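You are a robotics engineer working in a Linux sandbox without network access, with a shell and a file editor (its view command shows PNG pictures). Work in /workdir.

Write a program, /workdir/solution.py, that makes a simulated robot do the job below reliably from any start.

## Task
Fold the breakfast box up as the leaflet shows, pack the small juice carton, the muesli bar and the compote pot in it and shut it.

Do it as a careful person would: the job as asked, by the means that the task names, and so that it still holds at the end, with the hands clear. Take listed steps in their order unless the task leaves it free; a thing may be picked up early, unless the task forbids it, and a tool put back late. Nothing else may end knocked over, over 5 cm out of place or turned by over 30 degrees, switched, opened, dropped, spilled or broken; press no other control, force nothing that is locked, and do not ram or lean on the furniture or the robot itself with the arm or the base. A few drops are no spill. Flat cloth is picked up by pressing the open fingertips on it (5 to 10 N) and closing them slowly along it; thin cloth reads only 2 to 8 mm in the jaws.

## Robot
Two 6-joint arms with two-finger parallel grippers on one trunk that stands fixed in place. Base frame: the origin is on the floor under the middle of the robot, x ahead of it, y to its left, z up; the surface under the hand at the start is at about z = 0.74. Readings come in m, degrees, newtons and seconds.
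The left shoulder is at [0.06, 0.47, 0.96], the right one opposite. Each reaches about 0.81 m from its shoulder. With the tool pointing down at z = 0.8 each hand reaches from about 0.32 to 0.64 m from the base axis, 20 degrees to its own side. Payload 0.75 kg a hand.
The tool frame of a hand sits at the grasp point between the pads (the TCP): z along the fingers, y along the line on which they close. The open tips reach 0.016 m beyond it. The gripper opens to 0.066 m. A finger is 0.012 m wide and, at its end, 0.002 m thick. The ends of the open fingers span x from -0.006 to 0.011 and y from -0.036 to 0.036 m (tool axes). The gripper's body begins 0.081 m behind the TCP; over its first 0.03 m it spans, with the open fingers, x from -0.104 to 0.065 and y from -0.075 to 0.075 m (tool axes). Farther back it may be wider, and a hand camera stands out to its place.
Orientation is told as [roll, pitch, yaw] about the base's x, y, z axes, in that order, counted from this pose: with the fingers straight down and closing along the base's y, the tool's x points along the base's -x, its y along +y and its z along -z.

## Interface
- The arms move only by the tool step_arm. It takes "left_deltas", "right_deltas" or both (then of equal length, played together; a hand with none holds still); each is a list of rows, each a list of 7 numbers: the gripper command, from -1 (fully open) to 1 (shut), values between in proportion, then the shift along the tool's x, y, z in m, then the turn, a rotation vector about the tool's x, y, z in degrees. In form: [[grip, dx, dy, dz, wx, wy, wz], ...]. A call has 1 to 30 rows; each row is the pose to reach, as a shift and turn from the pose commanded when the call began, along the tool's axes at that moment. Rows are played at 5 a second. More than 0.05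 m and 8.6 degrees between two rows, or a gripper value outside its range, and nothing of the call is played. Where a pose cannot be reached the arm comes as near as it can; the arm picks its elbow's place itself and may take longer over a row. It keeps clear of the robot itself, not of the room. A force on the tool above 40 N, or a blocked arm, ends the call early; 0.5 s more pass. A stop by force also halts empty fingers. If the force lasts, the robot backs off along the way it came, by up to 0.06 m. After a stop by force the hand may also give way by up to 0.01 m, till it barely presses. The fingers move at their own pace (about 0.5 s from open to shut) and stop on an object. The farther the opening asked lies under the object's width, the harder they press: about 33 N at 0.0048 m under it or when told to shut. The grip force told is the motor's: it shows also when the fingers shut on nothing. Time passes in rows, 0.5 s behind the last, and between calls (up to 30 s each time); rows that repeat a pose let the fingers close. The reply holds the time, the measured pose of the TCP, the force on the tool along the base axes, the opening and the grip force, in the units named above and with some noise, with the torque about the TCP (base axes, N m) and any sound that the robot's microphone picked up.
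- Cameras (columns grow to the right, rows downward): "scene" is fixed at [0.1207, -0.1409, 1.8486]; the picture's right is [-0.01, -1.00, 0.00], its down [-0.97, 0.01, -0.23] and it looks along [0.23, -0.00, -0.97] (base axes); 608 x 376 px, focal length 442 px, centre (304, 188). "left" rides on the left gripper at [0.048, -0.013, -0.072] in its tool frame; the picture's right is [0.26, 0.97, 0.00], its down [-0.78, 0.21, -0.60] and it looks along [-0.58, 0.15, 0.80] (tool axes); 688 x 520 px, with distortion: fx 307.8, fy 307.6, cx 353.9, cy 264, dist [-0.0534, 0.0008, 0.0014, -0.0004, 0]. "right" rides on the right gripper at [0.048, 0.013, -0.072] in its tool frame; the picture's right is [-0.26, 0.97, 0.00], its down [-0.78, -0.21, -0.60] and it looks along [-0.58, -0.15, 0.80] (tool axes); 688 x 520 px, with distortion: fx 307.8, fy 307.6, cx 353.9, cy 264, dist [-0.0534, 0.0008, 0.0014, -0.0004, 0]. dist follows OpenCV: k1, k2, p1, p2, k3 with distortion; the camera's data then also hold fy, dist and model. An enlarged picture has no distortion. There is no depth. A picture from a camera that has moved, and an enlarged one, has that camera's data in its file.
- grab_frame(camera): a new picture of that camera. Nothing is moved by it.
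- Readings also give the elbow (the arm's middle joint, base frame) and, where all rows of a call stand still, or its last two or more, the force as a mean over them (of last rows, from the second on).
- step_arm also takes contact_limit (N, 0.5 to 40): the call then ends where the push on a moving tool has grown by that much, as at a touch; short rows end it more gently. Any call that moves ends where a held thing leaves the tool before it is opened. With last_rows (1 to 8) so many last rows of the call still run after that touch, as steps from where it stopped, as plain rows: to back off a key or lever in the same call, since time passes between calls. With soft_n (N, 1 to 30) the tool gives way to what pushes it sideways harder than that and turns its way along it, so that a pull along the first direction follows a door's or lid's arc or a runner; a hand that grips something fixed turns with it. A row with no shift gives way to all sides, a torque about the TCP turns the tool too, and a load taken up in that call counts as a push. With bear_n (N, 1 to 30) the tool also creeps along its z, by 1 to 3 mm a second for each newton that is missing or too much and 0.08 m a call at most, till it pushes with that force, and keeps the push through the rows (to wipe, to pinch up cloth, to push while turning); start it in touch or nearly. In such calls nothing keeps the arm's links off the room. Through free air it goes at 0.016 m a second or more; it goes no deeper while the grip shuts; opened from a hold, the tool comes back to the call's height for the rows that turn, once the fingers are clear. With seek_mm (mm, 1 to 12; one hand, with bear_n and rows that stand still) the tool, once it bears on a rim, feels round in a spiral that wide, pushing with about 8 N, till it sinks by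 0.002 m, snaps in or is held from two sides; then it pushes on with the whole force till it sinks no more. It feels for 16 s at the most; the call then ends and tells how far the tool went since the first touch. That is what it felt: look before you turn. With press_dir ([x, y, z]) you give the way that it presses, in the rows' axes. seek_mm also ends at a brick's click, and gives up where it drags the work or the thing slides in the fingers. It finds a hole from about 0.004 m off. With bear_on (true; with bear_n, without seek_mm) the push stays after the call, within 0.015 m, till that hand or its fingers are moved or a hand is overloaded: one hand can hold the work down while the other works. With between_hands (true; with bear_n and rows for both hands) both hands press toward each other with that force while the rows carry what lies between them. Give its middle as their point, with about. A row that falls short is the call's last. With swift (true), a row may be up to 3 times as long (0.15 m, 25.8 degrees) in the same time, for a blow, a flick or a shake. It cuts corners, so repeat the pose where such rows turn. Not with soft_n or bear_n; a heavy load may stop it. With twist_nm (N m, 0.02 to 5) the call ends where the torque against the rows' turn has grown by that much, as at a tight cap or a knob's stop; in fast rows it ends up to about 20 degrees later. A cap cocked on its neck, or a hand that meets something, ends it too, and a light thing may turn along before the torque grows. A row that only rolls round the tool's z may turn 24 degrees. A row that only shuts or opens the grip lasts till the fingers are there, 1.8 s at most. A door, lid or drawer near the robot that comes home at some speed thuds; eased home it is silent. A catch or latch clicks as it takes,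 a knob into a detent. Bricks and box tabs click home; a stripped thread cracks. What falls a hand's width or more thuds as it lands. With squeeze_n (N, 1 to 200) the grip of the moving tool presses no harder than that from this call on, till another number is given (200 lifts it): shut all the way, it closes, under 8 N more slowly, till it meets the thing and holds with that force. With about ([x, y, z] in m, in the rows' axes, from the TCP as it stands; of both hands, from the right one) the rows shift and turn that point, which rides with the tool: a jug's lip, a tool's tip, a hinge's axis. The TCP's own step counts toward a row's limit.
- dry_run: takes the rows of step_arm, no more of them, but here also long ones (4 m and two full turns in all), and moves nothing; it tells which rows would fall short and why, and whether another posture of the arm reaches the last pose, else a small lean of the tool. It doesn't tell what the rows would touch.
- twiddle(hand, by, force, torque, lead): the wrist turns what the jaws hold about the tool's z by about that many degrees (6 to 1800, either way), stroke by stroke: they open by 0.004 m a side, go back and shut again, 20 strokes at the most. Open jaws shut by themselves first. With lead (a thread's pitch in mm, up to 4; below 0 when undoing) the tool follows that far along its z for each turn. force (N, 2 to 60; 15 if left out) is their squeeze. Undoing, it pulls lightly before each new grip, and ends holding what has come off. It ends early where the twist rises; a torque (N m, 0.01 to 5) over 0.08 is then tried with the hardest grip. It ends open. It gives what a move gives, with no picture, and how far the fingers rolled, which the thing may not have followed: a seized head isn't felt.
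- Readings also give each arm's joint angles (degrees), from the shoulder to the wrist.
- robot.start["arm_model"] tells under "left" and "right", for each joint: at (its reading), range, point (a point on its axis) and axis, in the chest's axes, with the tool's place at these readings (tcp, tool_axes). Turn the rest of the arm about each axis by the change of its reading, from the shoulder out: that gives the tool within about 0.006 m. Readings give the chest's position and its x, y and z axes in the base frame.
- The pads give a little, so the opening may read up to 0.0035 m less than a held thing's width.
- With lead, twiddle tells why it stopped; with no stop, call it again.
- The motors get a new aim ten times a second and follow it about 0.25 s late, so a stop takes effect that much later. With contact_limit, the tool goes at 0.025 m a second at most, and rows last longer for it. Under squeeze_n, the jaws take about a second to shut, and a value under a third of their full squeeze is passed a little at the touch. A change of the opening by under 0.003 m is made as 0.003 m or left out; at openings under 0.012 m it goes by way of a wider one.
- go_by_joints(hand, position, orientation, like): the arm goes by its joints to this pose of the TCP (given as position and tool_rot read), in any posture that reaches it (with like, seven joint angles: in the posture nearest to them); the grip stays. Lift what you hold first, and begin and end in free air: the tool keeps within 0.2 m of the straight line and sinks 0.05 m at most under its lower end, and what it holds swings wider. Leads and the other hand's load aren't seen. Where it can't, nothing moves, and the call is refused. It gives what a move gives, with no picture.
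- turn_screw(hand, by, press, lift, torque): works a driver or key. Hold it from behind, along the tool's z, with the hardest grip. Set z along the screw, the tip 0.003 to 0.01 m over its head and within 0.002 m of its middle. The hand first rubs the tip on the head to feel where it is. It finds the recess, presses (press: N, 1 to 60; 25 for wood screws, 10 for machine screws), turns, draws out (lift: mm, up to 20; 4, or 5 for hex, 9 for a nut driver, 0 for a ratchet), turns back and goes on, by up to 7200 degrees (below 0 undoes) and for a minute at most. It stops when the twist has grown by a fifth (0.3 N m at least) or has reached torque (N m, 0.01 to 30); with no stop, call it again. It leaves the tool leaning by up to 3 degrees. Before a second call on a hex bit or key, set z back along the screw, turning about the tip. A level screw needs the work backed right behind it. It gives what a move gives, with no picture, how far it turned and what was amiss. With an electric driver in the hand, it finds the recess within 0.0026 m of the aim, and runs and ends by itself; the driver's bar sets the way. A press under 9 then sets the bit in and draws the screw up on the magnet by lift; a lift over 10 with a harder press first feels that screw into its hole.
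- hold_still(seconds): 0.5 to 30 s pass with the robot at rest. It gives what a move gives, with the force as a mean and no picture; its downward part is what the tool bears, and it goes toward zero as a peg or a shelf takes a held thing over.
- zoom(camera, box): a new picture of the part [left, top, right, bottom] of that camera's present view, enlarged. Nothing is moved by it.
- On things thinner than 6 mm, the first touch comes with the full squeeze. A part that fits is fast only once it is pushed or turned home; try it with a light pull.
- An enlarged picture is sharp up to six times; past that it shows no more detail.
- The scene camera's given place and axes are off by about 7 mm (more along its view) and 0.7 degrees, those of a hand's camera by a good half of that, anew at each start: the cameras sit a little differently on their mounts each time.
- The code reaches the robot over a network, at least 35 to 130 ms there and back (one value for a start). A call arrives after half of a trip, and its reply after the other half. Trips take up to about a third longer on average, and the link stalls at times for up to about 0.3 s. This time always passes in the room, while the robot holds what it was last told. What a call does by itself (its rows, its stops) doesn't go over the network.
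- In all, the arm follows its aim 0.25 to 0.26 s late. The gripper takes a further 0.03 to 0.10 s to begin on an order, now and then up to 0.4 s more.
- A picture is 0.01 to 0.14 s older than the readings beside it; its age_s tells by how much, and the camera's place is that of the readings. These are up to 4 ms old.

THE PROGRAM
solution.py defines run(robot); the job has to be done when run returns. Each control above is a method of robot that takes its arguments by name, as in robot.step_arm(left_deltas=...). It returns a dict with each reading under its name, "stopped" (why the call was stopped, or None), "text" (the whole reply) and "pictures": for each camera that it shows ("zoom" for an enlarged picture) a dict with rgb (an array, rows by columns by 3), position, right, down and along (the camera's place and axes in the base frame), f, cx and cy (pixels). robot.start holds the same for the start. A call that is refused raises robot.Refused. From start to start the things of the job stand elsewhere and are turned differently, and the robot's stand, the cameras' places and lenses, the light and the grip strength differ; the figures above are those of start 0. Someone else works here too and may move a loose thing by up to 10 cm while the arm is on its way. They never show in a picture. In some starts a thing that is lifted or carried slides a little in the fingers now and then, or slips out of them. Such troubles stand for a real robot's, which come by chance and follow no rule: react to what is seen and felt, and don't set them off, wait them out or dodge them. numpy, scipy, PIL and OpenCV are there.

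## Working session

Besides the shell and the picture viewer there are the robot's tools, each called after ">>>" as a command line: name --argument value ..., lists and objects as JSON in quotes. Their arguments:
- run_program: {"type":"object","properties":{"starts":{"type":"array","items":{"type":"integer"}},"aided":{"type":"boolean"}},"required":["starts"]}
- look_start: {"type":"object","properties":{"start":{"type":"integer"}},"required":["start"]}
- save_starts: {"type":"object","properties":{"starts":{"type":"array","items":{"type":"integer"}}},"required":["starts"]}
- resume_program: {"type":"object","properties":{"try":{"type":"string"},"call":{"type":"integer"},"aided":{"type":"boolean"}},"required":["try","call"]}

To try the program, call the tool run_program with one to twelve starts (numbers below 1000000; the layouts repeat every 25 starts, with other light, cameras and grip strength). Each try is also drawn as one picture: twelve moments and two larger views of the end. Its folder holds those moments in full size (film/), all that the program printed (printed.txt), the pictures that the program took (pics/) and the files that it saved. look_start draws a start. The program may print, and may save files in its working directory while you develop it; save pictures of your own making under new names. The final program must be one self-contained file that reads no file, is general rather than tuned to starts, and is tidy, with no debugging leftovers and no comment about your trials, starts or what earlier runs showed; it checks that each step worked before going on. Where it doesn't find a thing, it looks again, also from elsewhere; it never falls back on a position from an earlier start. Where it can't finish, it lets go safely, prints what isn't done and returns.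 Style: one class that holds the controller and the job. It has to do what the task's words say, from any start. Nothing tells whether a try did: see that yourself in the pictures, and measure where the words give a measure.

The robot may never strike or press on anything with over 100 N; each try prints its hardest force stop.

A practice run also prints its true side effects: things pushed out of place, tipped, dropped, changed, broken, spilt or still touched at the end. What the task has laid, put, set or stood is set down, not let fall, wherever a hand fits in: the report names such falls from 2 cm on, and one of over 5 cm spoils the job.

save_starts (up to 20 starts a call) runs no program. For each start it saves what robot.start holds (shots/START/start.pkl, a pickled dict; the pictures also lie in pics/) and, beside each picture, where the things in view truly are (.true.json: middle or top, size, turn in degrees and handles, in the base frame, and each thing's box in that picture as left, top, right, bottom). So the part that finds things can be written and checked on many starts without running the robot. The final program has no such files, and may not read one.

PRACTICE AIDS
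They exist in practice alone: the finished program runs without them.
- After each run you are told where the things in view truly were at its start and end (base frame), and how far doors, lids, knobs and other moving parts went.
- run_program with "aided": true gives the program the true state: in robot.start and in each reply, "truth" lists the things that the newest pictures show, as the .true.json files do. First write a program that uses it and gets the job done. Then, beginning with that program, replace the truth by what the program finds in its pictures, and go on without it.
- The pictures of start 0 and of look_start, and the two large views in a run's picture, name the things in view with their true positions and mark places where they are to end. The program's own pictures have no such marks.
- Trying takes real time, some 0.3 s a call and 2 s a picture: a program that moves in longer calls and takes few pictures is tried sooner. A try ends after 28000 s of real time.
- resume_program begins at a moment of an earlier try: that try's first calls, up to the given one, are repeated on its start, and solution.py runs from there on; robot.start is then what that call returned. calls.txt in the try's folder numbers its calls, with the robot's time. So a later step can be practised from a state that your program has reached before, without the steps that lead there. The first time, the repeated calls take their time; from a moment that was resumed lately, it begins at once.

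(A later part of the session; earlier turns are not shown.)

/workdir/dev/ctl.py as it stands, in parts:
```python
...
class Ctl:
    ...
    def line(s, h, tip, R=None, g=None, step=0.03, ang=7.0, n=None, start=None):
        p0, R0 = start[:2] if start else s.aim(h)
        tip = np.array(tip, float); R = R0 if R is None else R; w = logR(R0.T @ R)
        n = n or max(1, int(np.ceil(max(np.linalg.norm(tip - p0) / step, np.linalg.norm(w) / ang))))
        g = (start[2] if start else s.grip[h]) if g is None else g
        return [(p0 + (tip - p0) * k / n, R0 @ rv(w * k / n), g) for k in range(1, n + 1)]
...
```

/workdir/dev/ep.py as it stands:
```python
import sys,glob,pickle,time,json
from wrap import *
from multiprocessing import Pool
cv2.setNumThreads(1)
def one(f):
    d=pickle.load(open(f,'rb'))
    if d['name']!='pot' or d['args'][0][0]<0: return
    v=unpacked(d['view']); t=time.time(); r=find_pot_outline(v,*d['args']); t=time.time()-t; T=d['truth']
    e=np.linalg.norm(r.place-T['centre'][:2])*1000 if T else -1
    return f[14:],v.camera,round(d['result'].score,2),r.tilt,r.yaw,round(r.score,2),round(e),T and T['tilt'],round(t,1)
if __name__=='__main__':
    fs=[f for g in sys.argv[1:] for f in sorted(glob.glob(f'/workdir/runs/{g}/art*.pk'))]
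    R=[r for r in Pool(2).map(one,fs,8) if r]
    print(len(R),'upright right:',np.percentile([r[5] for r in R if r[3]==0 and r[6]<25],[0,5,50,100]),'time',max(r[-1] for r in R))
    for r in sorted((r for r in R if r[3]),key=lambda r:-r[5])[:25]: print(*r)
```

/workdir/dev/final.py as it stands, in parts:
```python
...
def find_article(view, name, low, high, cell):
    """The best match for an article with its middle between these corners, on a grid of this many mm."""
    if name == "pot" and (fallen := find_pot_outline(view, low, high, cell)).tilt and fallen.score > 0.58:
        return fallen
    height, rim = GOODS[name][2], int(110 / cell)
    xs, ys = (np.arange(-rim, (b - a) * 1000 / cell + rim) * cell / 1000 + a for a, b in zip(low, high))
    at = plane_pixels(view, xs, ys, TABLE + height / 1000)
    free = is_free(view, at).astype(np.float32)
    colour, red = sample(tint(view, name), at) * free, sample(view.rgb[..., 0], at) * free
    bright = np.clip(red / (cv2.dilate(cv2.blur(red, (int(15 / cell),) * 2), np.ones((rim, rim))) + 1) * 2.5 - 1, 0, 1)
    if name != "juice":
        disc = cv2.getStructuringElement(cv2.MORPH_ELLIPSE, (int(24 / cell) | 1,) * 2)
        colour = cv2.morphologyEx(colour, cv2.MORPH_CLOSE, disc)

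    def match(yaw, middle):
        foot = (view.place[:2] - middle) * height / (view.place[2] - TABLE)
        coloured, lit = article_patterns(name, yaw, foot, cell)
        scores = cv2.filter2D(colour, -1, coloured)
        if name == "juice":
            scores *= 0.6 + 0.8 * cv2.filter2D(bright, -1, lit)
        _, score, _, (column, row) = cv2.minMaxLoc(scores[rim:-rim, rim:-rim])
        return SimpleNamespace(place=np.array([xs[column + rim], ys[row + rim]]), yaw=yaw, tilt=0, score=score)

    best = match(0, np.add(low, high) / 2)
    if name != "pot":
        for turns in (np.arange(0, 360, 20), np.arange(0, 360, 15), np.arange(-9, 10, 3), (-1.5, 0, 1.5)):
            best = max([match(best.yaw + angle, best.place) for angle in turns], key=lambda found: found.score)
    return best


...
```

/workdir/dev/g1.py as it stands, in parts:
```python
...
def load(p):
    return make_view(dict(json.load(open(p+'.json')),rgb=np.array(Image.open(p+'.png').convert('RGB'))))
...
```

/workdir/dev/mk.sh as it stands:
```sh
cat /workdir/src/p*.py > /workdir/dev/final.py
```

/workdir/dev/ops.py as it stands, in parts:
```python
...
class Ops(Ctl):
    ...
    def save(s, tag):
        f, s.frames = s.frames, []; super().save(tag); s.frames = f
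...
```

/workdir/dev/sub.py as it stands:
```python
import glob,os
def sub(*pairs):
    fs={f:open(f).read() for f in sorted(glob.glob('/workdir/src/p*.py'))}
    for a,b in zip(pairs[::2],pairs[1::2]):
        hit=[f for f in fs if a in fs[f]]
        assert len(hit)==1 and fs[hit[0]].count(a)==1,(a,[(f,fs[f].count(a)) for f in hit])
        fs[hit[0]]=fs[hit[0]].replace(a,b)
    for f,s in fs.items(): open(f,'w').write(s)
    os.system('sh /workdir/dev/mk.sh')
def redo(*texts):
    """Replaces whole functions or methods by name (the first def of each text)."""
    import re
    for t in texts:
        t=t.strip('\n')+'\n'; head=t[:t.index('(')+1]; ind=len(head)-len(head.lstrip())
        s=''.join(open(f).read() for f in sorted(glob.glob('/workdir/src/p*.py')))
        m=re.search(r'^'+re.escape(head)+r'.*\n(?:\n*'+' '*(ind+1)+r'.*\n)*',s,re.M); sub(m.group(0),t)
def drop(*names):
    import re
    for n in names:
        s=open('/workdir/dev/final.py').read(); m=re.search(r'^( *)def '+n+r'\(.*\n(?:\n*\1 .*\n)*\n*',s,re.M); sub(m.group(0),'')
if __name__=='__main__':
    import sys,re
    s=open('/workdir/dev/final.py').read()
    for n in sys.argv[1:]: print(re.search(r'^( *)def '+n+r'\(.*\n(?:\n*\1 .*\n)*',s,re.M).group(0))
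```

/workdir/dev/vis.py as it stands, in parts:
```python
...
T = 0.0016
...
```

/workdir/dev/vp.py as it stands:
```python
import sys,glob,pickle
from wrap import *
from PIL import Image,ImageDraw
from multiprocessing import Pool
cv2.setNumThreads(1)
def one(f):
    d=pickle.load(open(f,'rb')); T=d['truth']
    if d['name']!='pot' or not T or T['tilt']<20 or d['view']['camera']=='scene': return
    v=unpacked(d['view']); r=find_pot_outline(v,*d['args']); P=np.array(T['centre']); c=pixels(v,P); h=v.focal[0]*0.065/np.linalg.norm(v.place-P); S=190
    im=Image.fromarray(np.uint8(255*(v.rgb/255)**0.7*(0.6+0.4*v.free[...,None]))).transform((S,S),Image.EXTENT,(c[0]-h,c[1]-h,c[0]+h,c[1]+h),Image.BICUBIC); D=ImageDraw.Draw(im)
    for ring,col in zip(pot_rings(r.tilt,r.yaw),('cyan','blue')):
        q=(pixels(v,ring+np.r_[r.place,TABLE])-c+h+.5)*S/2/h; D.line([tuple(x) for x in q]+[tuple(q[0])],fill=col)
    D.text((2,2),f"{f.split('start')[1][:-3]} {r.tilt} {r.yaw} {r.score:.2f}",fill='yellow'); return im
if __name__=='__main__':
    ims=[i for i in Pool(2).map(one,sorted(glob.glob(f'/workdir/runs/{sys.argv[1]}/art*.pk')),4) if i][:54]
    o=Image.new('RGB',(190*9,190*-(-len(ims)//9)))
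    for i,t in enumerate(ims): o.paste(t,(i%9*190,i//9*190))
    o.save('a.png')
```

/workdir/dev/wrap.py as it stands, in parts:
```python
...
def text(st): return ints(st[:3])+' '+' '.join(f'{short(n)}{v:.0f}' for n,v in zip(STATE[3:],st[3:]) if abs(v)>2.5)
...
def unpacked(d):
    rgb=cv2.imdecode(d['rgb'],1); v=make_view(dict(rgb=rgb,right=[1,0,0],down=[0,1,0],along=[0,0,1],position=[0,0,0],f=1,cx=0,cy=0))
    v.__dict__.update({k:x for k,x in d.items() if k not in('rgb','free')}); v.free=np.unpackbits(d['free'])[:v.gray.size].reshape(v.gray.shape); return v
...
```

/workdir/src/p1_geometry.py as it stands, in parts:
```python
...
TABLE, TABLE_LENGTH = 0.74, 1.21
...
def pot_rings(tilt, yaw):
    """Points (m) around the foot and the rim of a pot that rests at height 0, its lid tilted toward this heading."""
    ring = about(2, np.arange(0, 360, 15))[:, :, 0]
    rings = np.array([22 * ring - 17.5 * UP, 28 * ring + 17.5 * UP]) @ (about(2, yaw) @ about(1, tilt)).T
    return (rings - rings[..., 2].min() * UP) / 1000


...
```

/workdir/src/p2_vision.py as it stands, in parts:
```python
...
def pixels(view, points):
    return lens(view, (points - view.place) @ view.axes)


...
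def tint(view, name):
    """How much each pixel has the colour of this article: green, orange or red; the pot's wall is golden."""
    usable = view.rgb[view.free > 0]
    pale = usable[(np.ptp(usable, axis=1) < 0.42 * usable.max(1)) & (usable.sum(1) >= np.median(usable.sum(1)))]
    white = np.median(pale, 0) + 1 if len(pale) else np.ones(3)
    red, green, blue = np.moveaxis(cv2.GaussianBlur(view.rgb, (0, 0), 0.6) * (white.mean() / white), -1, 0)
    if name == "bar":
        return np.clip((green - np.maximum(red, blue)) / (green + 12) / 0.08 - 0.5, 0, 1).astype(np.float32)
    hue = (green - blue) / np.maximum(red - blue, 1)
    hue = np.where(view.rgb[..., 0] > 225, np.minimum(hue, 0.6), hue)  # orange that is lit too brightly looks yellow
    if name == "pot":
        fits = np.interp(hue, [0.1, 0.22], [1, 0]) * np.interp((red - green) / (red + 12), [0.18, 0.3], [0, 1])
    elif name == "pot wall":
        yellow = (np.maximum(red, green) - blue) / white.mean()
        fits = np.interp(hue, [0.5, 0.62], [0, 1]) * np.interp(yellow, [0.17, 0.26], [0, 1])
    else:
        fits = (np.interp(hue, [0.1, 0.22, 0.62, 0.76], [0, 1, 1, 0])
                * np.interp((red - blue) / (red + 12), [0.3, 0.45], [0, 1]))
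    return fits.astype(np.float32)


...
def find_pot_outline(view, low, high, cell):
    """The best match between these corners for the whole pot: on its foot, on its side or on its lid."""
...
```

View /workdir/dev/a.png

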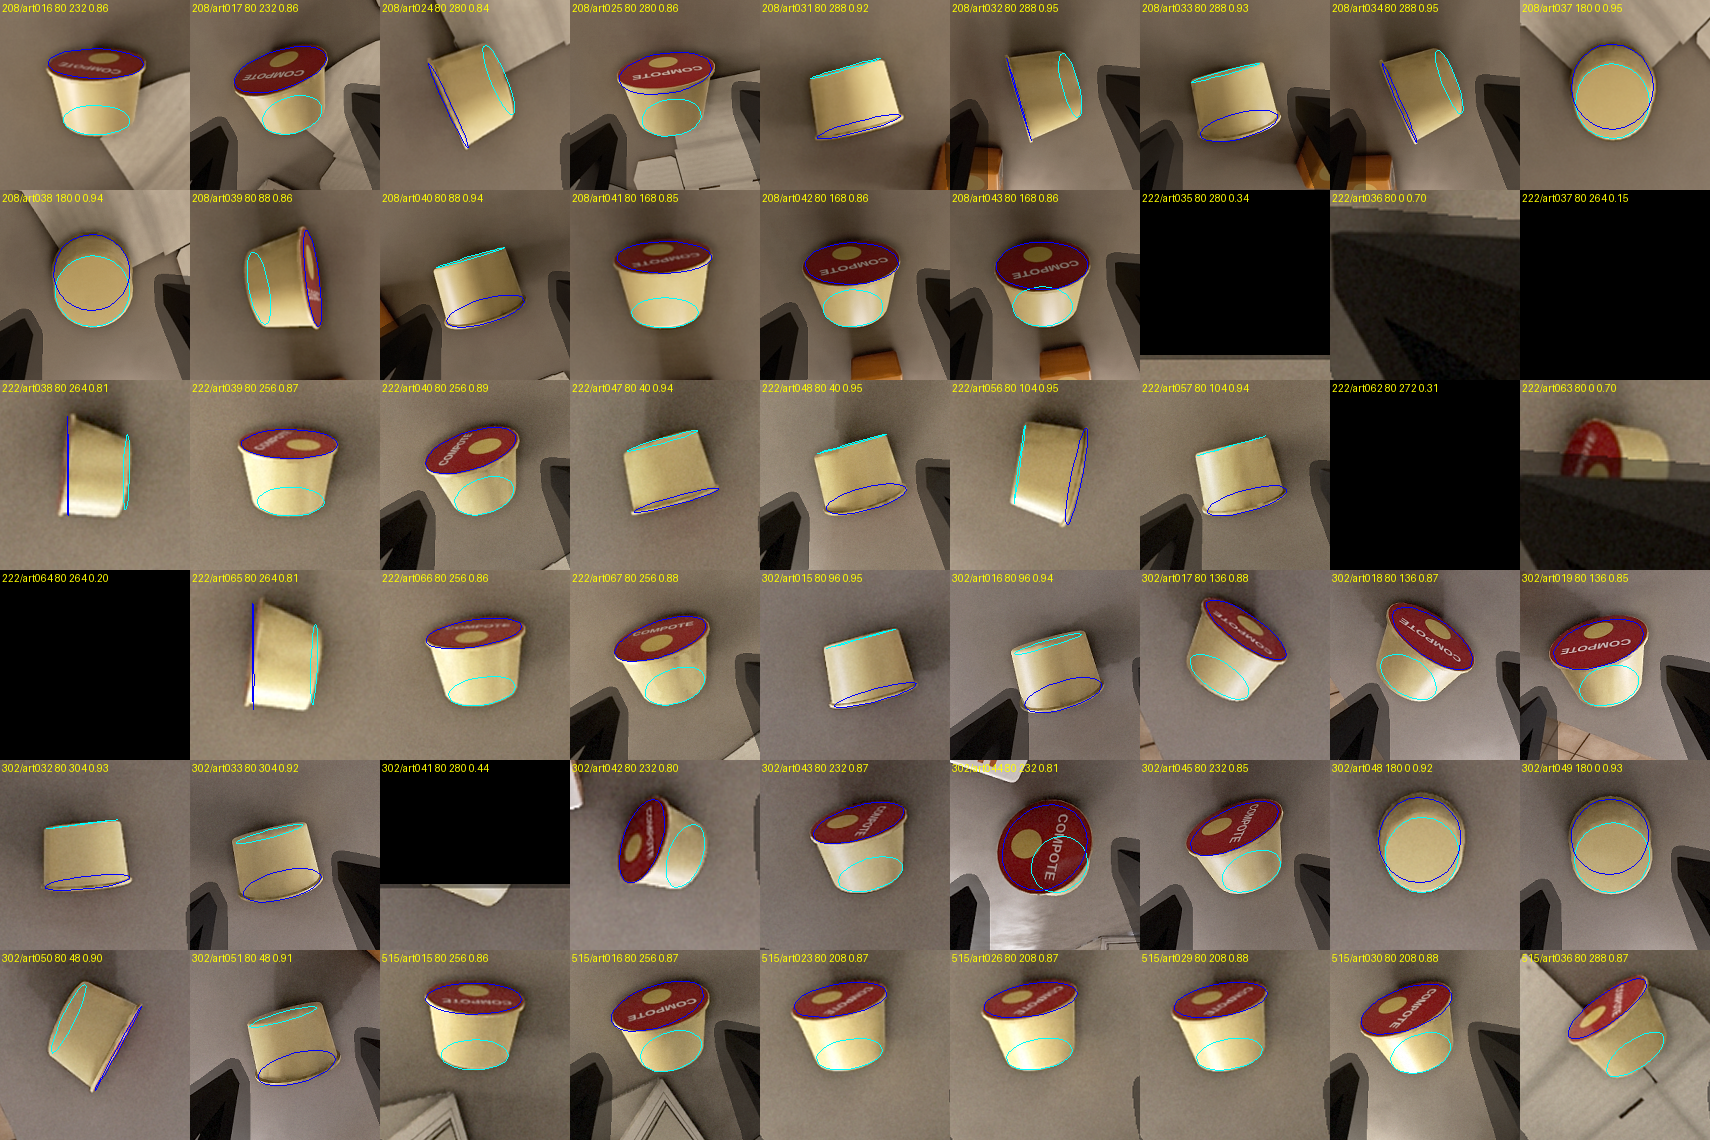

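```bash
cd /workdir/dev; time python ep.py '07[89]_*' '080_*' '082_*' '091_*'
```

```text
357 upright right: [0.27 0.53 0.82 0.87] time 1.0
082_start217/art001.pk scene 0.79 80 72 0.77 339 0 0.9
082_start212/art005.pk scene 0.09 80 328 0.65 620 0 0.9
080_start115/art005.pk scene 0.43 80 128 0.64 534 0 0.9
079_start106/art041.pk right 0.0 80 352 0.63 383 0 1.0
079_start106/art013.pk right 0.0 80 352 0.62 383 0 0.9
079_start106/art023.pk right 0.0 80 352 0.62 383 0 0.9
082_start221/art002.pk scene 0.6 80 16 0.61 585 0 0.9
080_start104/art001.pk scene 0.08 180 0 0.6 556 4 0.9
080_start104/art006.pk scene 0.06 180 0 0.6 556 4 0.9
080_start115/art007.pk scene 0.45 80 136 0.6 534 0 0.9
078_start44/art003.pk scene 0.05 80 16 0.59 679 0 0.9
080_start121/art001.pk scene 0.77 80 8 0.57 146 0 0.9
079_start106/art028.pk scene 0.29 80 16 0.56 382 0 0.9
079_start106/art019.pk scene 0.23 80 8 0.55 380 0 0.9
080_start106/art002.pk scene 0.27 80 16 0.55 382 0 0.9
079_start106/art017.pk left 0.3 80 24 0.54 680 0 1.0
079_start106/art035.pk left 0.25 80 24 0.54 682 0 0.9
079_start106/art044.pk left 0.31 80 24 0.53 680 0 1.0
079_start106/art026.pk left 0.28 80 24 0.52 682 0 1.0
079_start106/art016.pk left 0.34 80 40 0.51 683 0 1.0
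079_start106/art025.pk left 0.32 80 40 0.51 680 0 0.9
079_start106/art034.pk left 0.33 80 304 0.51 685 0 0.9
079_start106/art037.pk scene 0.26 80 16 0.51 379 0 0.9
079_start106/art043.pk left 0.34 80 48 0.51 679 0 0.9
079_start106/art003.pk scene 0.25 80 16 0.5 382 0 1.0
real	1m55.320s
user	3m40.138s
sys	0m4.611s
```

```bash
cd /workdir; grep -n "find_article\|look_around\|def survey\|self.goods" src/*.py; python dev/sub.py look_around clear_goods in_the_way pack recover attempt run steps | head -200
```

```text
src/p2_vision.py:362:def find_article(view, name, low, high, cell):
src/p3_control.py:46:        self.goods = {}
src/p3_control.py:225:        return np.vstack(points + [article_points(*article) for article in self.goods.items()] + [self.leaflet])
src/p3_control.py:351:    def survey(self):
src/p3_control.py:440:    def look_around(self):
src/p3_control.py:442:        scores = dict.fromkeys(GOODS.keys() - self.goods.keys(), 0.42)
src/p3_control.py:445:                article = find_article(view, name, (0.2, -0.66), (0.82, 0.6), 3)
src/p3_control.py:447:                    self.goods[name], scores[name] = article, article.score
src/p3_control.py:454:        return len(self.goods) == len(GOODS)
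src/p4_job.py:37:        if name not in self.goods and not self.look_around():
src/p4_job.py:39:        hand = "left" if self.goods[name].place[1] > 0.02 else "right"
src/p4_job.py:40:        article = self.goods.pop(name)
src/p4_job.py:43:            self.goods[name] = article
src/p4_job.py:46:            del self.goods[name]
src/p4_job.py:47:            seen = find_article(self.look(hand), name, article.place - 0.12, article.place + 0.12, 1.5)
src/p4_job.py:94:        points = [box_points(self.box)] + [article_points(other, self.goods[other])
src/p4_job.py:95:                                           for other in self.goods.keys() - {name}]
src/p4_job.py:120:        self.goods[name] = SimpleNamespace(place=place, yaw=angle_of(*self.aim(hand)[1][:2, 1]) + 90, tilt=0)
src/p4_job.py:124:        article = self.goods[name]
src/p4_job.py:131:        if len(self.goods) < len(GOODS) and not self.look_around():
src/p4_job.py:133:        for name in sorted(GOODS, key=lambda name: -abs(self.goods[name].place[1])):
src/p4_job.py:142:        article = find_article(view, self.holds[hand], (-0.03, -0.03), (0.03, 0.03), 1.5)
src/p4_job.py:160:            entry = max(x, (1000 * self.goods["juice"].place - self.box[:2]) @ along[:2] + 90)
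src/p4_job.py:169:        article = find_article(self.look(hand), name, place - 0.06, place + 0.06, 1.5)
src/p4_job.py:174:        self.goods[name] = article
src/p4_job.py:193:        goods = np.vstack([article_points(*article) for article in self.goods.items()])
src/p4_job.py:687:        yield "find the goods", self.look_around
    def look_around(self):
        """Looks for the leaflet and for the goods whose places are not known; after trouble, more thoroughly."""
        scores = dict.fromkeys(GOODS.keys() - self.goods.keys(), 0.42)
        for view in self.survey():
            for name in scores:
                article = find_article(view, name, (0.2, -0.66), (0.82, 0.6), 3)
                if article.score > scores[name]:
                    self.goods[name], scores[name] = article, article.score
            scores = {name: score for name, score in scores.items() if score < 0.52 + 0.1 * self.tries}
            if not len(self.leaflet) and (place := find_leaflet(view)) is not None:
                self.leaflet = leaflet_points(place)
            if len(self.leaflet) and not scores:
                break
        self.rest(*HANDS)
        return len(self.goods) == len(GOODS)

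    def clear_goods(self):
        self.observe()
        if len(self.goods) < len(GOODS) and not self.look_around():
            return False
        for name in sorted(GOODS, key=lambda name: -abs(self.goods[name].place[1])):
            if self.in_the_way(name):
                self.park(self.pick_up(name))
        return self.tries > 1 or not any(map(self.in_the_way, GOODS))

    def in_the_way(self, name):
        """Whether an article has fallen over, lies where the work needs room, or too far off to be taken upright."""
        article = self.goods[name]
        return (article.tilt > 0 or np.abs(article_points(name, article)[:, 1]).min() < WORK_ROOM
                or self.room_around(article.place, name) < 0.06
                or min(np.linalg.norm(article.place - shoulder(hand)[:2]) for hand in HANDS) > 0.55)

    def pack(self, name):
        """Sets an article down in its place in the box, allowing for where it sits in the fingers."""
        x, y, z, lean = PACKED[name]
        hand = self.pick_up(name)
        self.observe()
        place, axes = self.spot("right", x, y, 0)[:2], self.tool(hand, 0, 90, lean=lean)
        axes = axes @ about(1, angle_of(-self.grasp[1][2, 2], self.grasp[1][2, 0]))
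        self.move(hand, (np.r_[self.grasp[0][:2], TABLE + (z + 75) / 1000], None, None))
        self.travel(hand, self.spot(hand, 250, -30, z + 80), axes)
        self.move(hand, self.at("right", x, -30, z + 80), self.at("right", x, 0.7 * y, z + 70))
        if not self.carries(hand):
            raise RuntimeError(f"the {name} has left the hand")
        along = self.vector("right", 1, 0, 0)
        if name == "pot":  # it keeps well away from the carton on its way down, as it tips easily in the fingers
            entry = max(x, (1000 * self.goods["juice"].place - self.box[:2]) @ along[:2] + 90)
        else:
            entry = x = x - 1000 * self.offset_in_hand(hand) * axes[:, 0] @ along
        self.move(hand, self.at("right", entry, 0.8 * y, z + 55), self.at("right", entry, y, z + 12), step=15)
        self.move(hand, self.at("right", x, y, z + 8), self.at("right", x, y, z), step=5)
        self.grip(hand, min(GOODS[name][1] + 7, OPEN), squeeze=10)
        self.holds[hand] = None
        self.move(hand, self.at("right", x, 0.8 * y, z + 70), step=15)
        self.move(hand, self.at("right", x, -30, z + 90))
        article = find_article(self.look(hand), name, place - 0.06, place + 0.06, 1.5)
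        self.move(hand, self.at(hand, 230, -30, z + 90))
        self.stand_by(hand)
        if article.score < 0.3:
            return False
        self.goods[name] = article
        askew = article.tilt > 0 if name == "pot" else abs(sin(article.yaw - self.box[2])) > 0.14
        return np.abs(article.place - place).max() < 0.01 + 0.001 * self.tries and not askew
Traceback (most recent call last):
  File "/workdir/dev/sub.py", line 24, in <module>
    for n in sys.argv[1:]: print(re.search(r'^( *)def '+n+r'\(.*\n(?:\n*\1 .*\n)*',s,re.M).group(0))
                                 ^^^^^^^^^^^^^^^^^^^^^^^^^^^^^^^^^^^^^^^^^^^^^^^^^^^^^^^^^^^^^^^
AttributeError: 'NoneType' object has no attribute 'group'
```

```bash
cd /workdir/dev; cat > vf.py <<'EOF'
import sys,glob,pickle
from wrap import *
from PIL import Image,ImageDraw
fs=['082_start217/art001.pk','082_start212/art005.pk','080_start115/art005.pk','079_start106/art041.pk','082_start221/art002.pk','080_start104/art001.pk','078_start44/art003.pk','080_start121/art001.pk','093_start222/art036.pk']
fs=['/workdir/runs/'+f for f in fs]
for f in sorted(glob.glob('/workdir/runs/093*/art*.pk')):
    d=pickle.load(open(f,'rb')); T=d['truth']
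    if d['name']=='pot' and T and T['tilt']>20 and d['view']['camera']=='scene': fs.append(f)
ims=[]
for f in fs:
    d=pickle.load(open(f,'rb')); T=d['truth']
    v=unpacked(d['view']); r=find_pot_outline(v,*d['args']); P=np.r_[r.place,TABLE+.02]; c=pixels(v,P); h=v.focal[0]*0.1/np.linalg.norm(v.place-P); S=190
    im=Image.fromarray(np.uint8(255*(v.rgb/255)**0.7*(0.6+0.4*v.free[...,None]))).transform((S,S),Image.EXTENT,(c[0]-h,c[1]-h,c[0]+h,c[1]+h),Image.BICUBIC); D=ImageDraw.Draw(im)
    for ring,col in zip(pot_rings(r.tilt,r.yaw),('cyan','blue')):
        q=(pixels(v,ring+np.r_[r.place,TABLE])-c+h+.5)*S/2/h; D.line([tuple(x) for x in q]+[tuple(q[0])],fill=col)
    D.text((2,2),f"{f.split('start')[1][:-3]} {r.tilt} {r.score:.2f} e{np.linalg.norm(r.place-T['centre'][:2])*1000:.0f}",fill='yellow'); ims.append(im)
o=Image.new('RGB',(190*9,190*-(-len(ims)//9)))
for i,t in enumerate(ims): o.paste(t,(i%9*190,i//9*190))
o.save('a.png')
EOF
python vf.py
```

```text
(no output)
```

View /workdir/dev/a.png

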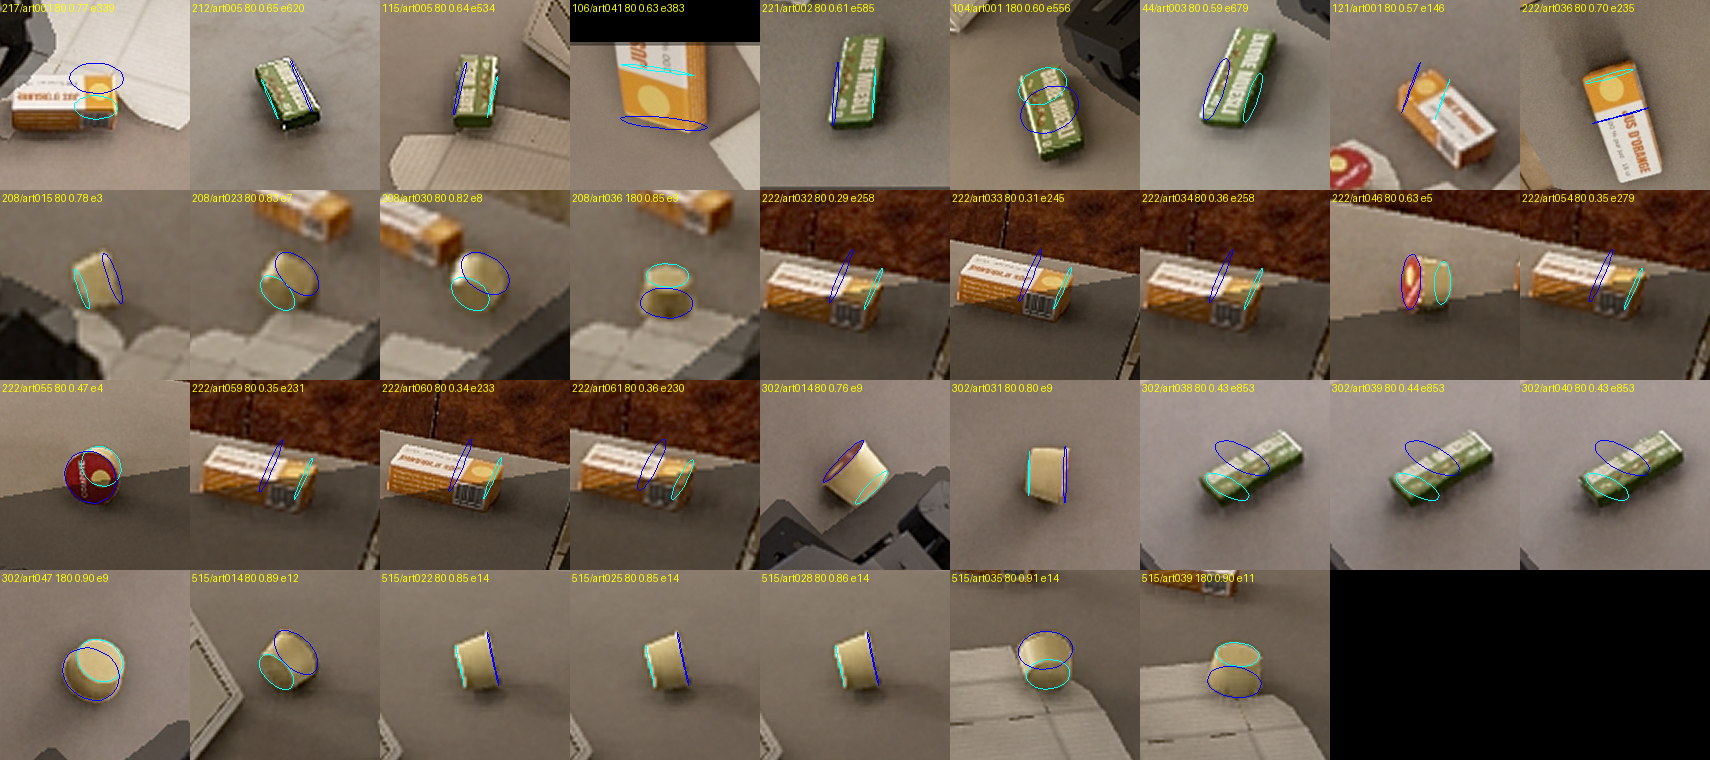

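```bash
cd /workdir/dev; python - <<'EOF'
from sub import *
sub("""        yellow = (np.maximum(red, green) - blue) / white.mean()
        fits = np.interp(hue, [0.5, 0.62], [0, 1]) * np.interp(yellow, [0.17, 0.26], [0, 1])
""","""        yellow = np.maximum(red, green) - blue
        fits = (np.interp(hue, [0.5, 0.62], [0, 1]) * np.interp((green - red) / (green + 12), [0.07, 0.12], [1, 0])
                * np.interp(yellow / white.mean(), [0.17, 0.26], [0, 1]) * (yellow < 0.56 * (red + 12)))
""")
EOF
python vf.py; python ep.py '07[89]_*' '080_*' '082_*' '091_*' | head -14; cp a.png b.png; python vp.py '093*'
```

```text
357 upright right: [0.22 0.51 0.82 0.87] time 1.1
079_start106/art019.pk scene 0.23 80 8 0.51 378 0 1.0
079_start106/art028.pk scene 0.29 80 16 0.49 380 0 1.0
080_start106/art002.pk scene 0.27 80 16 0.49 378 0 1.0
079_start106/art037.pk scene 0.26 80 8 0.47 380 0 1.0
079_start106/art003.pk scene 0.25 80 16 0.45 381 0 1.0
082_start222/art003.pk scene 0.68 80 120 0.36 48 0 1.0
080_start123/art005.pk scene 0.01 80 120 0.32 468 0 0.9
082_start212/art005.pk scene 0.09 80 16 0.31 896 0 0.9
079_start100/art002.pk scene 0.14 80 0 0.27 326 0 1.0
078_start28/art008.pk right 0.19 80 80 0.26 16 0 0.6
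079_start106/art024.pk left 0.0 80 32 0.24 950 0 1.0
079_start106/art026.pk left 0.28 80 80 0.24 933 0 1.0
079_start106/art032.pk right 0.0 80 32 0.23 322 0 1.0
```

View /workdir/dev/b.png

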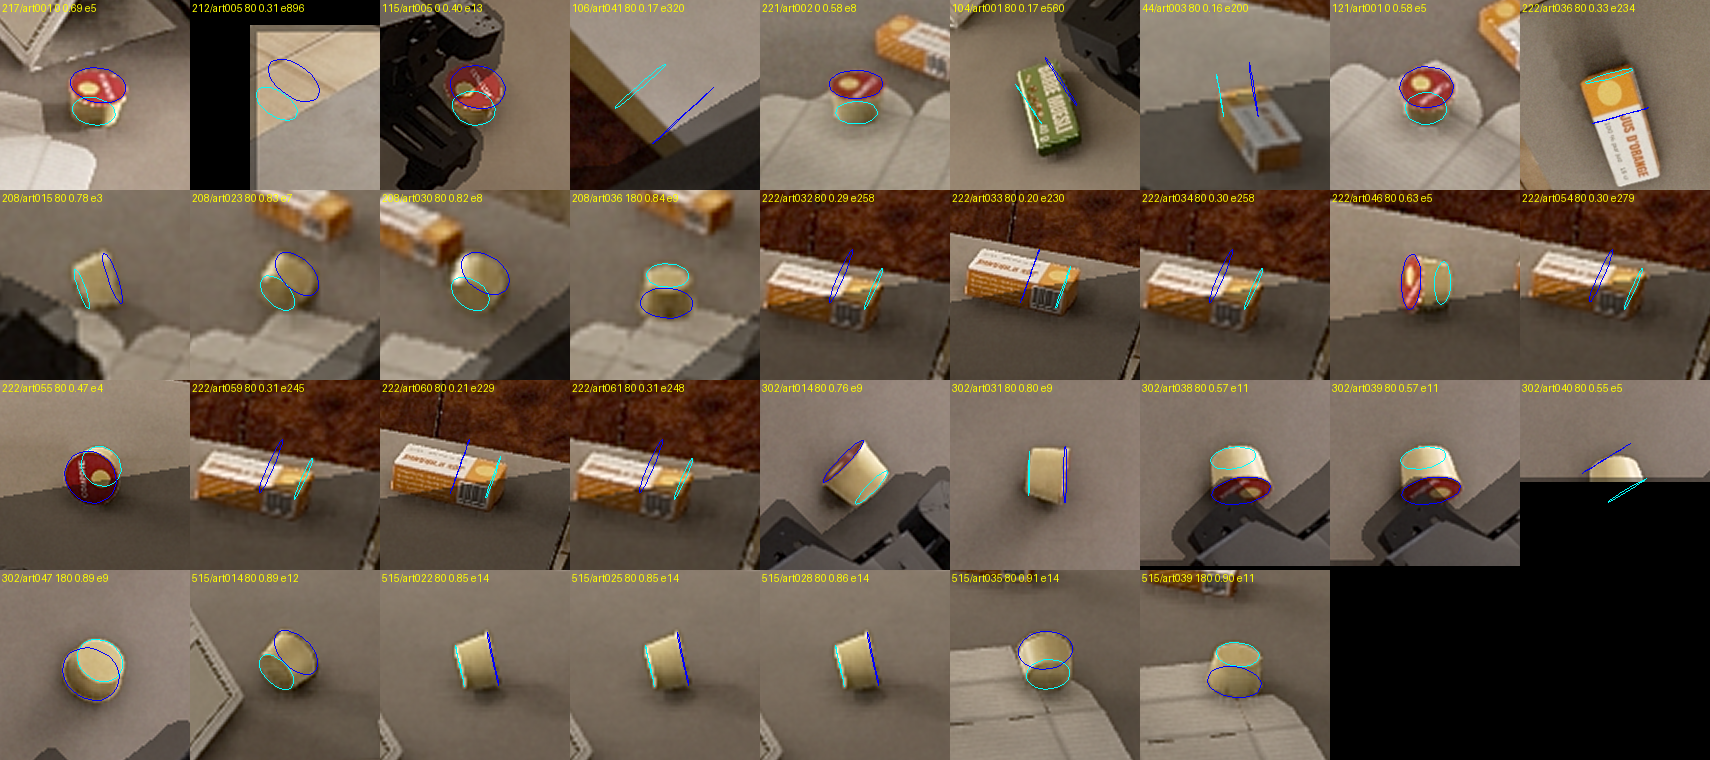

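```bash
cd /workdir/dev; python - <<'EOF'
from sub import *
sub("fallen.score > 0.58","fallen.score > 0.62")
EOF
python dry.py '[0,5]' 99 0.6 | grep -E 'sim|False|Error'; awk 'length>120' final.py | wc -l; cd ..; printf 'import sys; sys.path.insert(0,"/workdir/dev")\nfrom topple import run\n' > solution.py
```

```text
0 sim 727s pics 134 cpu 13;   clear_goods True 56s {'bar0': (0.33, 0.46, 0, 0), 'juice1': (0.33, -0.46, 0, 0), 'pot2': (0.46, -0.46, 0, 0)}
5 sim 737s pics 136 cpu 13; 
0
```

>>> run_program --starts '[515,208,411,419]' --aided true

```text
start 515: the program ran to its end; ended at 517 s after 371 calls; force stops 0; side effects: none; picture: runs/094_start515/film.png
truly, at the start (base frame, m): breakfast box middle [0.339, -0.068, 0.741], turned -60.0 degrees; small juice carton middle [0.495, -0.282, 0.758], turned 179.0 degrees; breakfast box inside top [0.342, -0.066, 0.742], turned -60.0 degrees; muesli bar middle [0.54, 0.161, 0.751], turned 47.0 degrees; compote pot middle [0.528, -0.396, 0.757], turned -110.0 degrees; breakfast box right inner wall middle [0.437, -0.239, 0.741], turned to -0.0 degrees (shut 90.0, open 0.0); breakfast box right wall top middle [0.422, -0.212, 0.741], turned to -0.0 degrees (shut 90.0, open 0.0); breakfast box right front ear middle [0.329, -0.223, 0.741], turned to -0.0 degrees (shut 90.0, open 0.0); breakfast box right outer wall middle [0.406, -0.185, 0.741], turned to -0.0 degrees (shut 90.0, open 0.0); breakfast box left outer wall middle [0.271, 0.049, 0.741], turned to 0.0 degrees (shut 90.0, open 0.0); breakfast box left wall top middle [0.255, 0.076, 0.741], turned to -0.0 degrees (shut 90.0, open 0.0); breakfast box left inner wall middle [0.24, 0.102, 0.741], turned to -0.0 degrees (shut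 90.0, open 0.0); breakfast box left back ear middle [0.348, 0.087, 0.741], turned to 0.0 degrees (shut 90.0, open 0.0); breakfast box left front ear middle [0.2, 0.001, 0.741], turned to 0.0 degrees (shut 90.0, open 0.0); breakfast box right back ear middle [0.478, -0.137, 0.741], turned to -0.0 degrees (shut 90.0, open 0.0); breakfast box back wall middle [0.415, -0.024, 0.741], turned to -0.0 degrees (shut 90.0, open 0.0)
truly, at the end (base frame, m): breakfast box middle [0.339, -0.068, 0.741], turned -60.0 degrees; small juice carton middle [0.475, -0.453, 0.756], turned 180.0 degrees; breakfast box inside top [0.342, -0.066, 0.742], turned -60.0 degrees; muesli bar middle [0.326, 0.466, 0.749], turned 0.0 degrees; compote pot middle [0.339, -0.455, 0.757], turned 171.0 degrees; breakfast box right front ear middle [0.329, -0.223, 0.741], turned to 0.0 degrees (shut 90.0, open 0.0); breakfast box right inner wall middle [0.437, -0.238, 0.741], turned to -0.0 degrees (shut 90.0, open 0.0); breakfast box right wall top middle [0.422, -0.212, 0.741], turned to 0.0 degrees (shut 90.0, open 0.0); breakfast box right outer wall middle [0.406, -0.185, 0.741], turned to -0.0 degrees (shut 90.0, open 0.0); breakfast box right back ear middle [0.478, -0.137, 0.741], turned to -0.0 degrees (shut 90.0, open 0.0); breakfast box front wall middle [0.263, -0.111, 0.741], turned to 0.0 degrees (shut 90.0, open 0.0); breakfast box right lid wing middle [0.551, -0.083, 0.741], turned to -0.0 degrees (shut 90.0, open 0.0); breakfast box left inner wall middle [0.24, 0.103, 0.741], turned to -0.0 degrees (shut 90.0, open 0.0)
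truly, parts that move: breakfast box right inner wall turns from 90 (shut) to 0 (open) degrees: -0 at the start, -0 to -0 on the way, -0 at the end; breakfast box right wall top turns from 90 (shut) to 0 (open) degrees: -0 at the start, -0 to -0 on the way, 0 at the end; breakfast box right front ear turns from 90 (shut) to 0 (open) degrees: -0 at the start, -0.1 to -0 on the way, 0 at the end; breakfast box right outer wall turns from 90 (shut) to 0 (open) degrees: -0 at the start, -0 to -0 on the way, -0 at the end; breakfast box left outer wall turns from 90 (shut) to 0 (open) degrees: 0 at the start, 0 to 0 on the way, 0 at the end; breakfast box left wall top turns from 90 (shut) to 0 (open) degrees: -0 at the start, -0 to -0 on the way, -0 at the end; breakfast box left inner wall turns from 90 (shut) to 0 (open) degrees: -0 at the start, -0 to -0 on the way, -0 at the end; breakfast box left back ear turns from 90 (shut) to 0 (open) degrees: 0 at the start, 0 to 0 on the way, 0 at the end
cleared [0.343, -0.453, 0.757] 0
toppled [0.608, -0.275, 0.766] 79
after True [0.34, -0.454, 0.757] 0
toppled [0.62, -0.372, 0.766] 79
after True [0.341, -0.455, 0.757] 0
toppled [0.376, -0.263, 0.759] 177
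after True [0.339, -0.455, 0.757] 0

start 208: the program ran to its end; ended at 551 s after 388 calls; force stops 0; side effects: none; picture: runs/094_start208/film.png
truly, at the start (base frame, m): breakfast box middle [0.269, -0.105, 0.741], turned -74.0 degrees; small juice carton middle [0.612, -0.299, 0.756], turned 104.0 degrees; breakfast box inside top [0.272, -0.104, 0.742], turned -74.0 degrees; muesli bar middle [0.388, 0.269, 0.749], turned -109.0 degrees; compote pot middle [0.403, -0.304, 0.758], turned -133.0 degrees; breakfast box left back ear middle [0.316, 0.042, 0.741], turned to 0.0 degrees (shut 90.0, open 0.0); breakfast box left outer wall middle [0.232, 0.025, 0.741], turned to 0.0 degrees (shut 90.0, open 0.0); breakfast box left wall top middle [0.224, 0.055, 0.741], turned to -0.0 degrees (shut 90.0, open 0.0); breakfast box left inner wall middle [0.215, 0.084, 0.741], turned to -0.0 degrees (shut 90.0, open 0.0); breakfast box right inner wall middle [0.322, -0.295, 0.741], turned to -0.0 degrees (shut 90.0, open 0.0); breakfast box left lid wing middle [0.406, 0.057, 0.741], turned to 0.0 degrees (shut 90.0, open 0.0); breakfast box right wall top middle [0.314, -0.266, 0.741], turned to -0.0 degrees (shut 90.0, open 0.0); breakfast box left front ear middle [0.151, -0.004, 0.741], turned to 0.0 degrees (shut 90.0, open 0.0); breakfast box back wall middle [0.353, -0.082, 0.741], turned to 0.0 degrees (shut 90.0, open 0.0); breakfast box right back ear middle [0.386, -0.207, 0.741], turned to 0.0 degrees (shut 90.0, open 0.0); breakfast box right outer wall middle [0.305, -0.235, 0.741], turned to -0.0 degrees (shut 90.0, open 0.0)
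truly, at the end (base frame, m): breakfast box middle [0.268, -0.105, 0.741], turned -74.0 degrees; small juice carton middle [0.462, -0.461, 0.756], turned 1.0 degrees; breakfast box inside top [0.272, -0.104, 0.742], turned -74.0 degrees; muesli bar middle [0.334, 0.463, 0.749], turned -1.0 degrees; compote pot middle [0.331, -0.459, 0.757], turned -121.0 degrees; breakfast box right inner wall middle [0.321, -0.295, 0.741], turned to 0.0 degrees (shut 90.0, open 0.0); breakfast box right wall top middle [0.313, -0.265, 0.741], turned to -0.0 degrees (shut 90.0, open 0.0); breakfast box right outer wall middle [0.304, -0.235, 0.741], turned to 0.0 degrees (shut 90.0, open 0.0); breakfast box right back ear middle [0.385, -0.207, 0.741], turned to 0.0 degrees (shut 90.0, open 0.0); breakfast box right lid wing middle [0.469, -0.173, 0.741], turned to 0.0 degrees (shut 90.0, open 0.0); breakfast box back wall middle [0.353, -0.082, 0.741], turned to 0.0 degrees (shut 90.0, open 0.0); breakfast box lid middle [0.436, -0.059, 0.741], turned to 0.0 degrees (shut 90.0, open 0.0)
truly, parts that move: breakfast box left back ear turns from 90 (shut) to 0 (open) degrees: 0 at the start, 0 to 0 on the way, 0 at the end; breakfast box left outer wall turns from 90 (shut) to 0 (open) degrees: 0 at the start, 0 to 0 on the way, 0 at the end; breakfast box left wall top turns from 90 (shut) to 0 (open) degrees: -0 at the start, -0 to -0 on the way, -0 at the end; breakfast box left inner wall turns from 90 (shut) to 0 (open) degrees: -0 at the start, -0 to -0 on the way, -0 at the end; breakfast box right inner wall turns from 90 (shut) to 0 (open) degrees: -0 at the start, -0 to -0 on the way, 0 at the end; breakfast box left lid wing turns from 90 (shut) to 0 (open) degrees: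 0 at the start, 0 to 0 on the way, 0 at the end; breakfast box right wall top turns from 90 (shut) to 0 (open) degrees: -0 at the start, -0 to -0 on the way, -0 at the end; breakfast box left front ear turns from 90 (shut) to 0 (open) degrees: 0 at the start, 0 to 0 on the way, 0 at the end
cleared [0.335, -0.46, 0.757] 0
toppled [0.488, -0.226, 0.766] 79
after True [0.328, -0.46, 0.757] 0
toppled [0.38, -0.312, 0.767] 84
after True [0.342, -0.457, 0.757] 0
toppled [0.37, -0.304, 0.759] 180
after True [0.331, -0.459, 0.757] 0

start 411: the program ran to its end; ended at 570 s after 396 calls; force stops 0; side effects: none; picture: runs/094_start411/film.png
truly, at the start (base frame, m): breakfast box middle [0.369, 0.012, 0.741], turned -58.0 degrees; small juice carton middle [0.333, -0.324, 0.756], turned -178.0 degrees; breakfast box inside top [0.372, 0.014, 0.742], turned -58.0 degrees; muesli bar middle [0.46, 0.474, 0.749], turned -7.0 degrees; compote pot middle [0.57, -0.231, 0.757], turned -2.0 degrees; breakfast box right front ear middle [0.365, -0.143, 0.741], turned to -0.0 degrees (shut 90.0, open 0.0); breakfast box left wall top middle [0.28, 0.153, 0.741], turned to 0.0 degrees (shut 90.0, open 0.0); breakfast box front wall middle [0.295, -0.035, 0.741], turned to 0.0 degrees (shut 90.0, open 0.0); breakfast box left outer wall middle [0.297, 0.126, 0.741], turned to 0.0 degrees (shut 90.0, open 0.0); breakfast box left inner wall middle [0.264, 0.179, 0.741], turned to 0.0 degrees (shut 90.0, open 0.0); breakfast box left back ear middle [0.373, 0.167, 0.741], turned to 0.0 degrees (shut 90.0, open 0.0); breakfast box right outer wall middle [0.441, -0.103, 0.741], turned to 0.0 degrees (shut 90.0, open 0.0); breakfast box right wall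 top middle [0.457, -0.129, 0.741], turned to 0.0 degrees (shut 90.0, open 0.0); breakfast box right inner wall middle [0.474, -0.155, 0.741], turned to 0.0 degrees (shut 90.0, open 0.0); breakfast box left front ear middle [0.227, 0.075, 0.741], turned to -0.0 degrees (shut 90.0, open 0.0); breakfast box left lid wing middle [0.454, 0.206, 0.741], turned to 0.0 degrees (shut 90.0, open 0.0)
truly, at the end (base frame, m): breakfast box middle [0.369, 0.012, 0.741], turned -58.0 degrees; small juice carton middle [0.34, -0.46, 0.756], turned -179.0 degrees; breakfast box inside top [0.372, 0.014, 0.742], turned -58.0 degrees; muesli bar middle [0.46, 0.474, 0.749], turned -7.0 degrees; compote pot middle [0.464, -0.46, 0.757], turned 129.0 degrees; breakfast box right inner wall middle [0.474, -0.155, 0.741], turned to 0.0 degrees (shut 90.0, open 0.0); breakfast box right wall top middle [0.457, -0.129, 0.741], turned to 0.0 degrees (shut 90.0, open 0.0); breakfast box right front ear middle [0.365, -0.143, 0.741], turned to -0.0 degrees (shut 90.0, open 0.0); breakfast box left inner wall middle [0.264, 0.179, 0.741], turned to 0.0 degrees (shut 90.0, open 0.0); breakfast box right outer wall middle [0.441, -0.103, 0.741], turned to 0.0 degrees (shut 90.0, open 0.0); breakfast box left lid wing middle [0.454, 0.206, 0.741], turned to 0.0 degrees (shut 90.0, open 0.0); breakfast box left wall top middle [0.28, 0.153, 0.741], turned to 0.0 degrees (shut 90.0, open 0.0); breakfast box left back ear middle [0.373, 0.167, 0.741], turned to 0.0 degrees (shut 90.0, open 0.0); breakfast box left outer wall middle [0.297, 0.126, 0.741], turned to 0.0 degrees (shut 90.0, open 0.0); breakfast box right back ear middle [0.51, -0.052, 0.741], turned to 0.0 degrees (shut 90.0, open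 0.0)
truly, parts that move: breakfast box right front ear turns from 90 (shut) to 0 (open) degrees: -0 at the start, -0 to -0 on the way, -0 at the end; breakfast box left wall top turns from 90 (shut) to 0 (open) degrees: 0 at the start, 0 to 0 on the way, 0 at the end; breakfast box front wall turns from 90 (shut) to 0 (open) degrees: 0 at the start, 0 to 0 on the way, 0 at the end; breakfast box left outer wall turns from 90 (shut) to 0 (open) degrees: 0 at the start, 0 to 0 on the way, 0 at the end; breakfast box left inner wall turns from 90 (shut) to 0 (open) degrees: 0 at the start, 0 to 0 on the way, 0 at the end; breakfast box left back ear turns from 90 (shut) to 0 (open) degrees: 0 at the start, 0 to 0 on the way, 0 at the end; breakfast box right outer wall turns from 90 (shut) to 0 (open) degrees: 0 at the start, 0 to 0 on the way, 0 at the end; breakfast box right wall top turns from 90 (shut) to 0 (open) degrees: 0 at the start, 0 to 0 on the way, 0 at the end
cleared [0.467, -0.461, 0.757] 0
toppled [0.362, -0.223, 0.766] 79
after True [0.464, -0.46, 0.757] 0
toppled [0.554, -0.235, 0.765] 79
after True [0.463, -0.459, 0.757] 0
toppled [0.462, -0.351, 0.758] 180
after True [0.464, -0.46, 0.757] 0

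start 419: the program ran to its end; ended at 632 s after 478 calls; force stops 0; side effects: none; picture: runs/094_start419/film.png
truly, at the start (base frame, m): breakfast box middle [0.299, 0.045, 0.741], turned -53.0 degrees; small juice carton middle [0.403, -0.259, 0.756], turned 134.0 degrees; breakfast box inside top [0.302, 0.047, 0.742], turned -53.0 degrees; muesli bar middle [0.454, 0.517, 0.749], turned 108.0 degrees; compote pot middle [0.549, -0.133, 0.757], turned -51.0 degrees; breakfast box left back ear middle [0.289, 0.2, 0.741], turned to 0.0 degrees (shut 90.0, open 0.0); breakfast box back wall middle [0.369, 0.098, 0.741], turned to -0.0 degrees (shut 90.0, open 0.0); breakfast box right front ear middle [0.309, -0.11, 0.741], turned to -0.0 degrees (shut 90.0, open 0.0); breakfast box left lid wing middle [0.366, 0.246, 0.741], turned to 0.0 degrees (shut 90.0, open 0.0); breakfast box left outer wall middle [0.217, 0.152, 0.741], turned to 0.0 degrees (shut 90.0, open 0.0); breakfast box lid middle [0.437, 0.15, 0.741], turned to -0.0 degrees (shut 90.0, open 0.0); breakfast box left wall top middle [0.198, 0.177, 0.741], turned to -0.0 degrees (shut 90.0, open 0.0); breakfast box front wall middle [0.23, -0.008, 0.741], turned to 0.0 degrees (shut 90.0, open 0.0); breakfast box left inner wall middle [0.179, 0.201, 0.741], turned to 0.0 degrees (shut 90.0, open 0.0); breakfast box right outer wall middle [0.381, -0.063, 0.741], turned to 0.0 degrees (shut 90.0, open 0.0); breakfast box right wall top middle [0.4, -0.088, 0.741], turned to 0.0 degrees (shut 90.0, open 0.0)
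truly, at the end (base frame, m): breakfast box middle [0.299, 0.045, 0.741], turned -53.0 degrees; small juice carton middle [0.335, -0.459, 0.756], turned -179.0 degrees; breakfast box inside top [0.302, 0.047, 0.742], turned -53.0 degrees; muesli bar middle [0.454, 0.517, 0.749], turned 108.0 degrees; compote pot middle [0.463, -0.458, 0.757], turned 83.0 degrees; breakfast box left lid wing middle [0.366, 0.246, 0.741], turned to 0.0 degrees (shut 90.0, open 0.0); breakfast box left back ear middle [0.289, 0.2, 0.741], turned to 0.0 degrees (shut 90.0, open 0.0); breakfast box left inner wall middle [0.179, 0.201, 0.741], turned to 0.0 degrees (shut 90.0, open 0.0); breakfast box left wall top middle [0.198, 0.177, 0.741], turned to -0.0 degrees (shut 90.0, open 0.0); breakfast box left outer wall middle [0.217, 0.152, 0.741], turned to 0.0 degrees (shut 90.0, open 0.0); breakfast box lid middle [0.437, 0.15, 0.741], turned to -0.0 degrees (shut 90.0, open 0.0)
truly, parts that move: breakfast box left back ear turns from 90 (shut) to 0 (open) degrees: 0 at the start, 0 to 0 on the way, 0 at the end; breakfast box back wall turns from 90 (shut) to 0 (open) degrees: -0 at the start, -0 to -0 on the way, -0 at the end; breakfast box right front ear turns from 90 (shut) to 0 (open) degrees: -0 at the start, -0 to -0 on the way, -0 at the end; breakfast box left lid wing turns from 90 (shut) to 0 (open) degrees: 0 at the start, 0 to 0 on the way, 0 at the end; breakfast box left outer wall turns from 90 (shut) to 0 (open) degrees: 0 at the start, 0 to 0 on the way, 0 at the end; breakfast box lid turns from 90 (shut) to 0 (open) degrees: -0 at the start, -0 to -0 on the way, -0 at the end; breakfast box left wall top turns from 90 (shut) to 0 (open) degrees: -0 at the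 start, -0 to -0 on the way, -0 at the end; breakfast box front wall turns from 90 (shut) to 0 (open) degrees: 0 at the start, 0 to 0 on the way, 0 at the end
cleared [0.462, -0.46, 0.757] 0
toppled [0.626, -0.261, 0.766] 79
after True [0.461, -0.46, 0.757] 0
toppled [0.381, -0.337, 0.766] 79
after True [0.463, -0.458, 0.757] 0
toppled [0.47, -0.364, 0.758] 180
after True [0.463, -0.458, 0.757] 0
```

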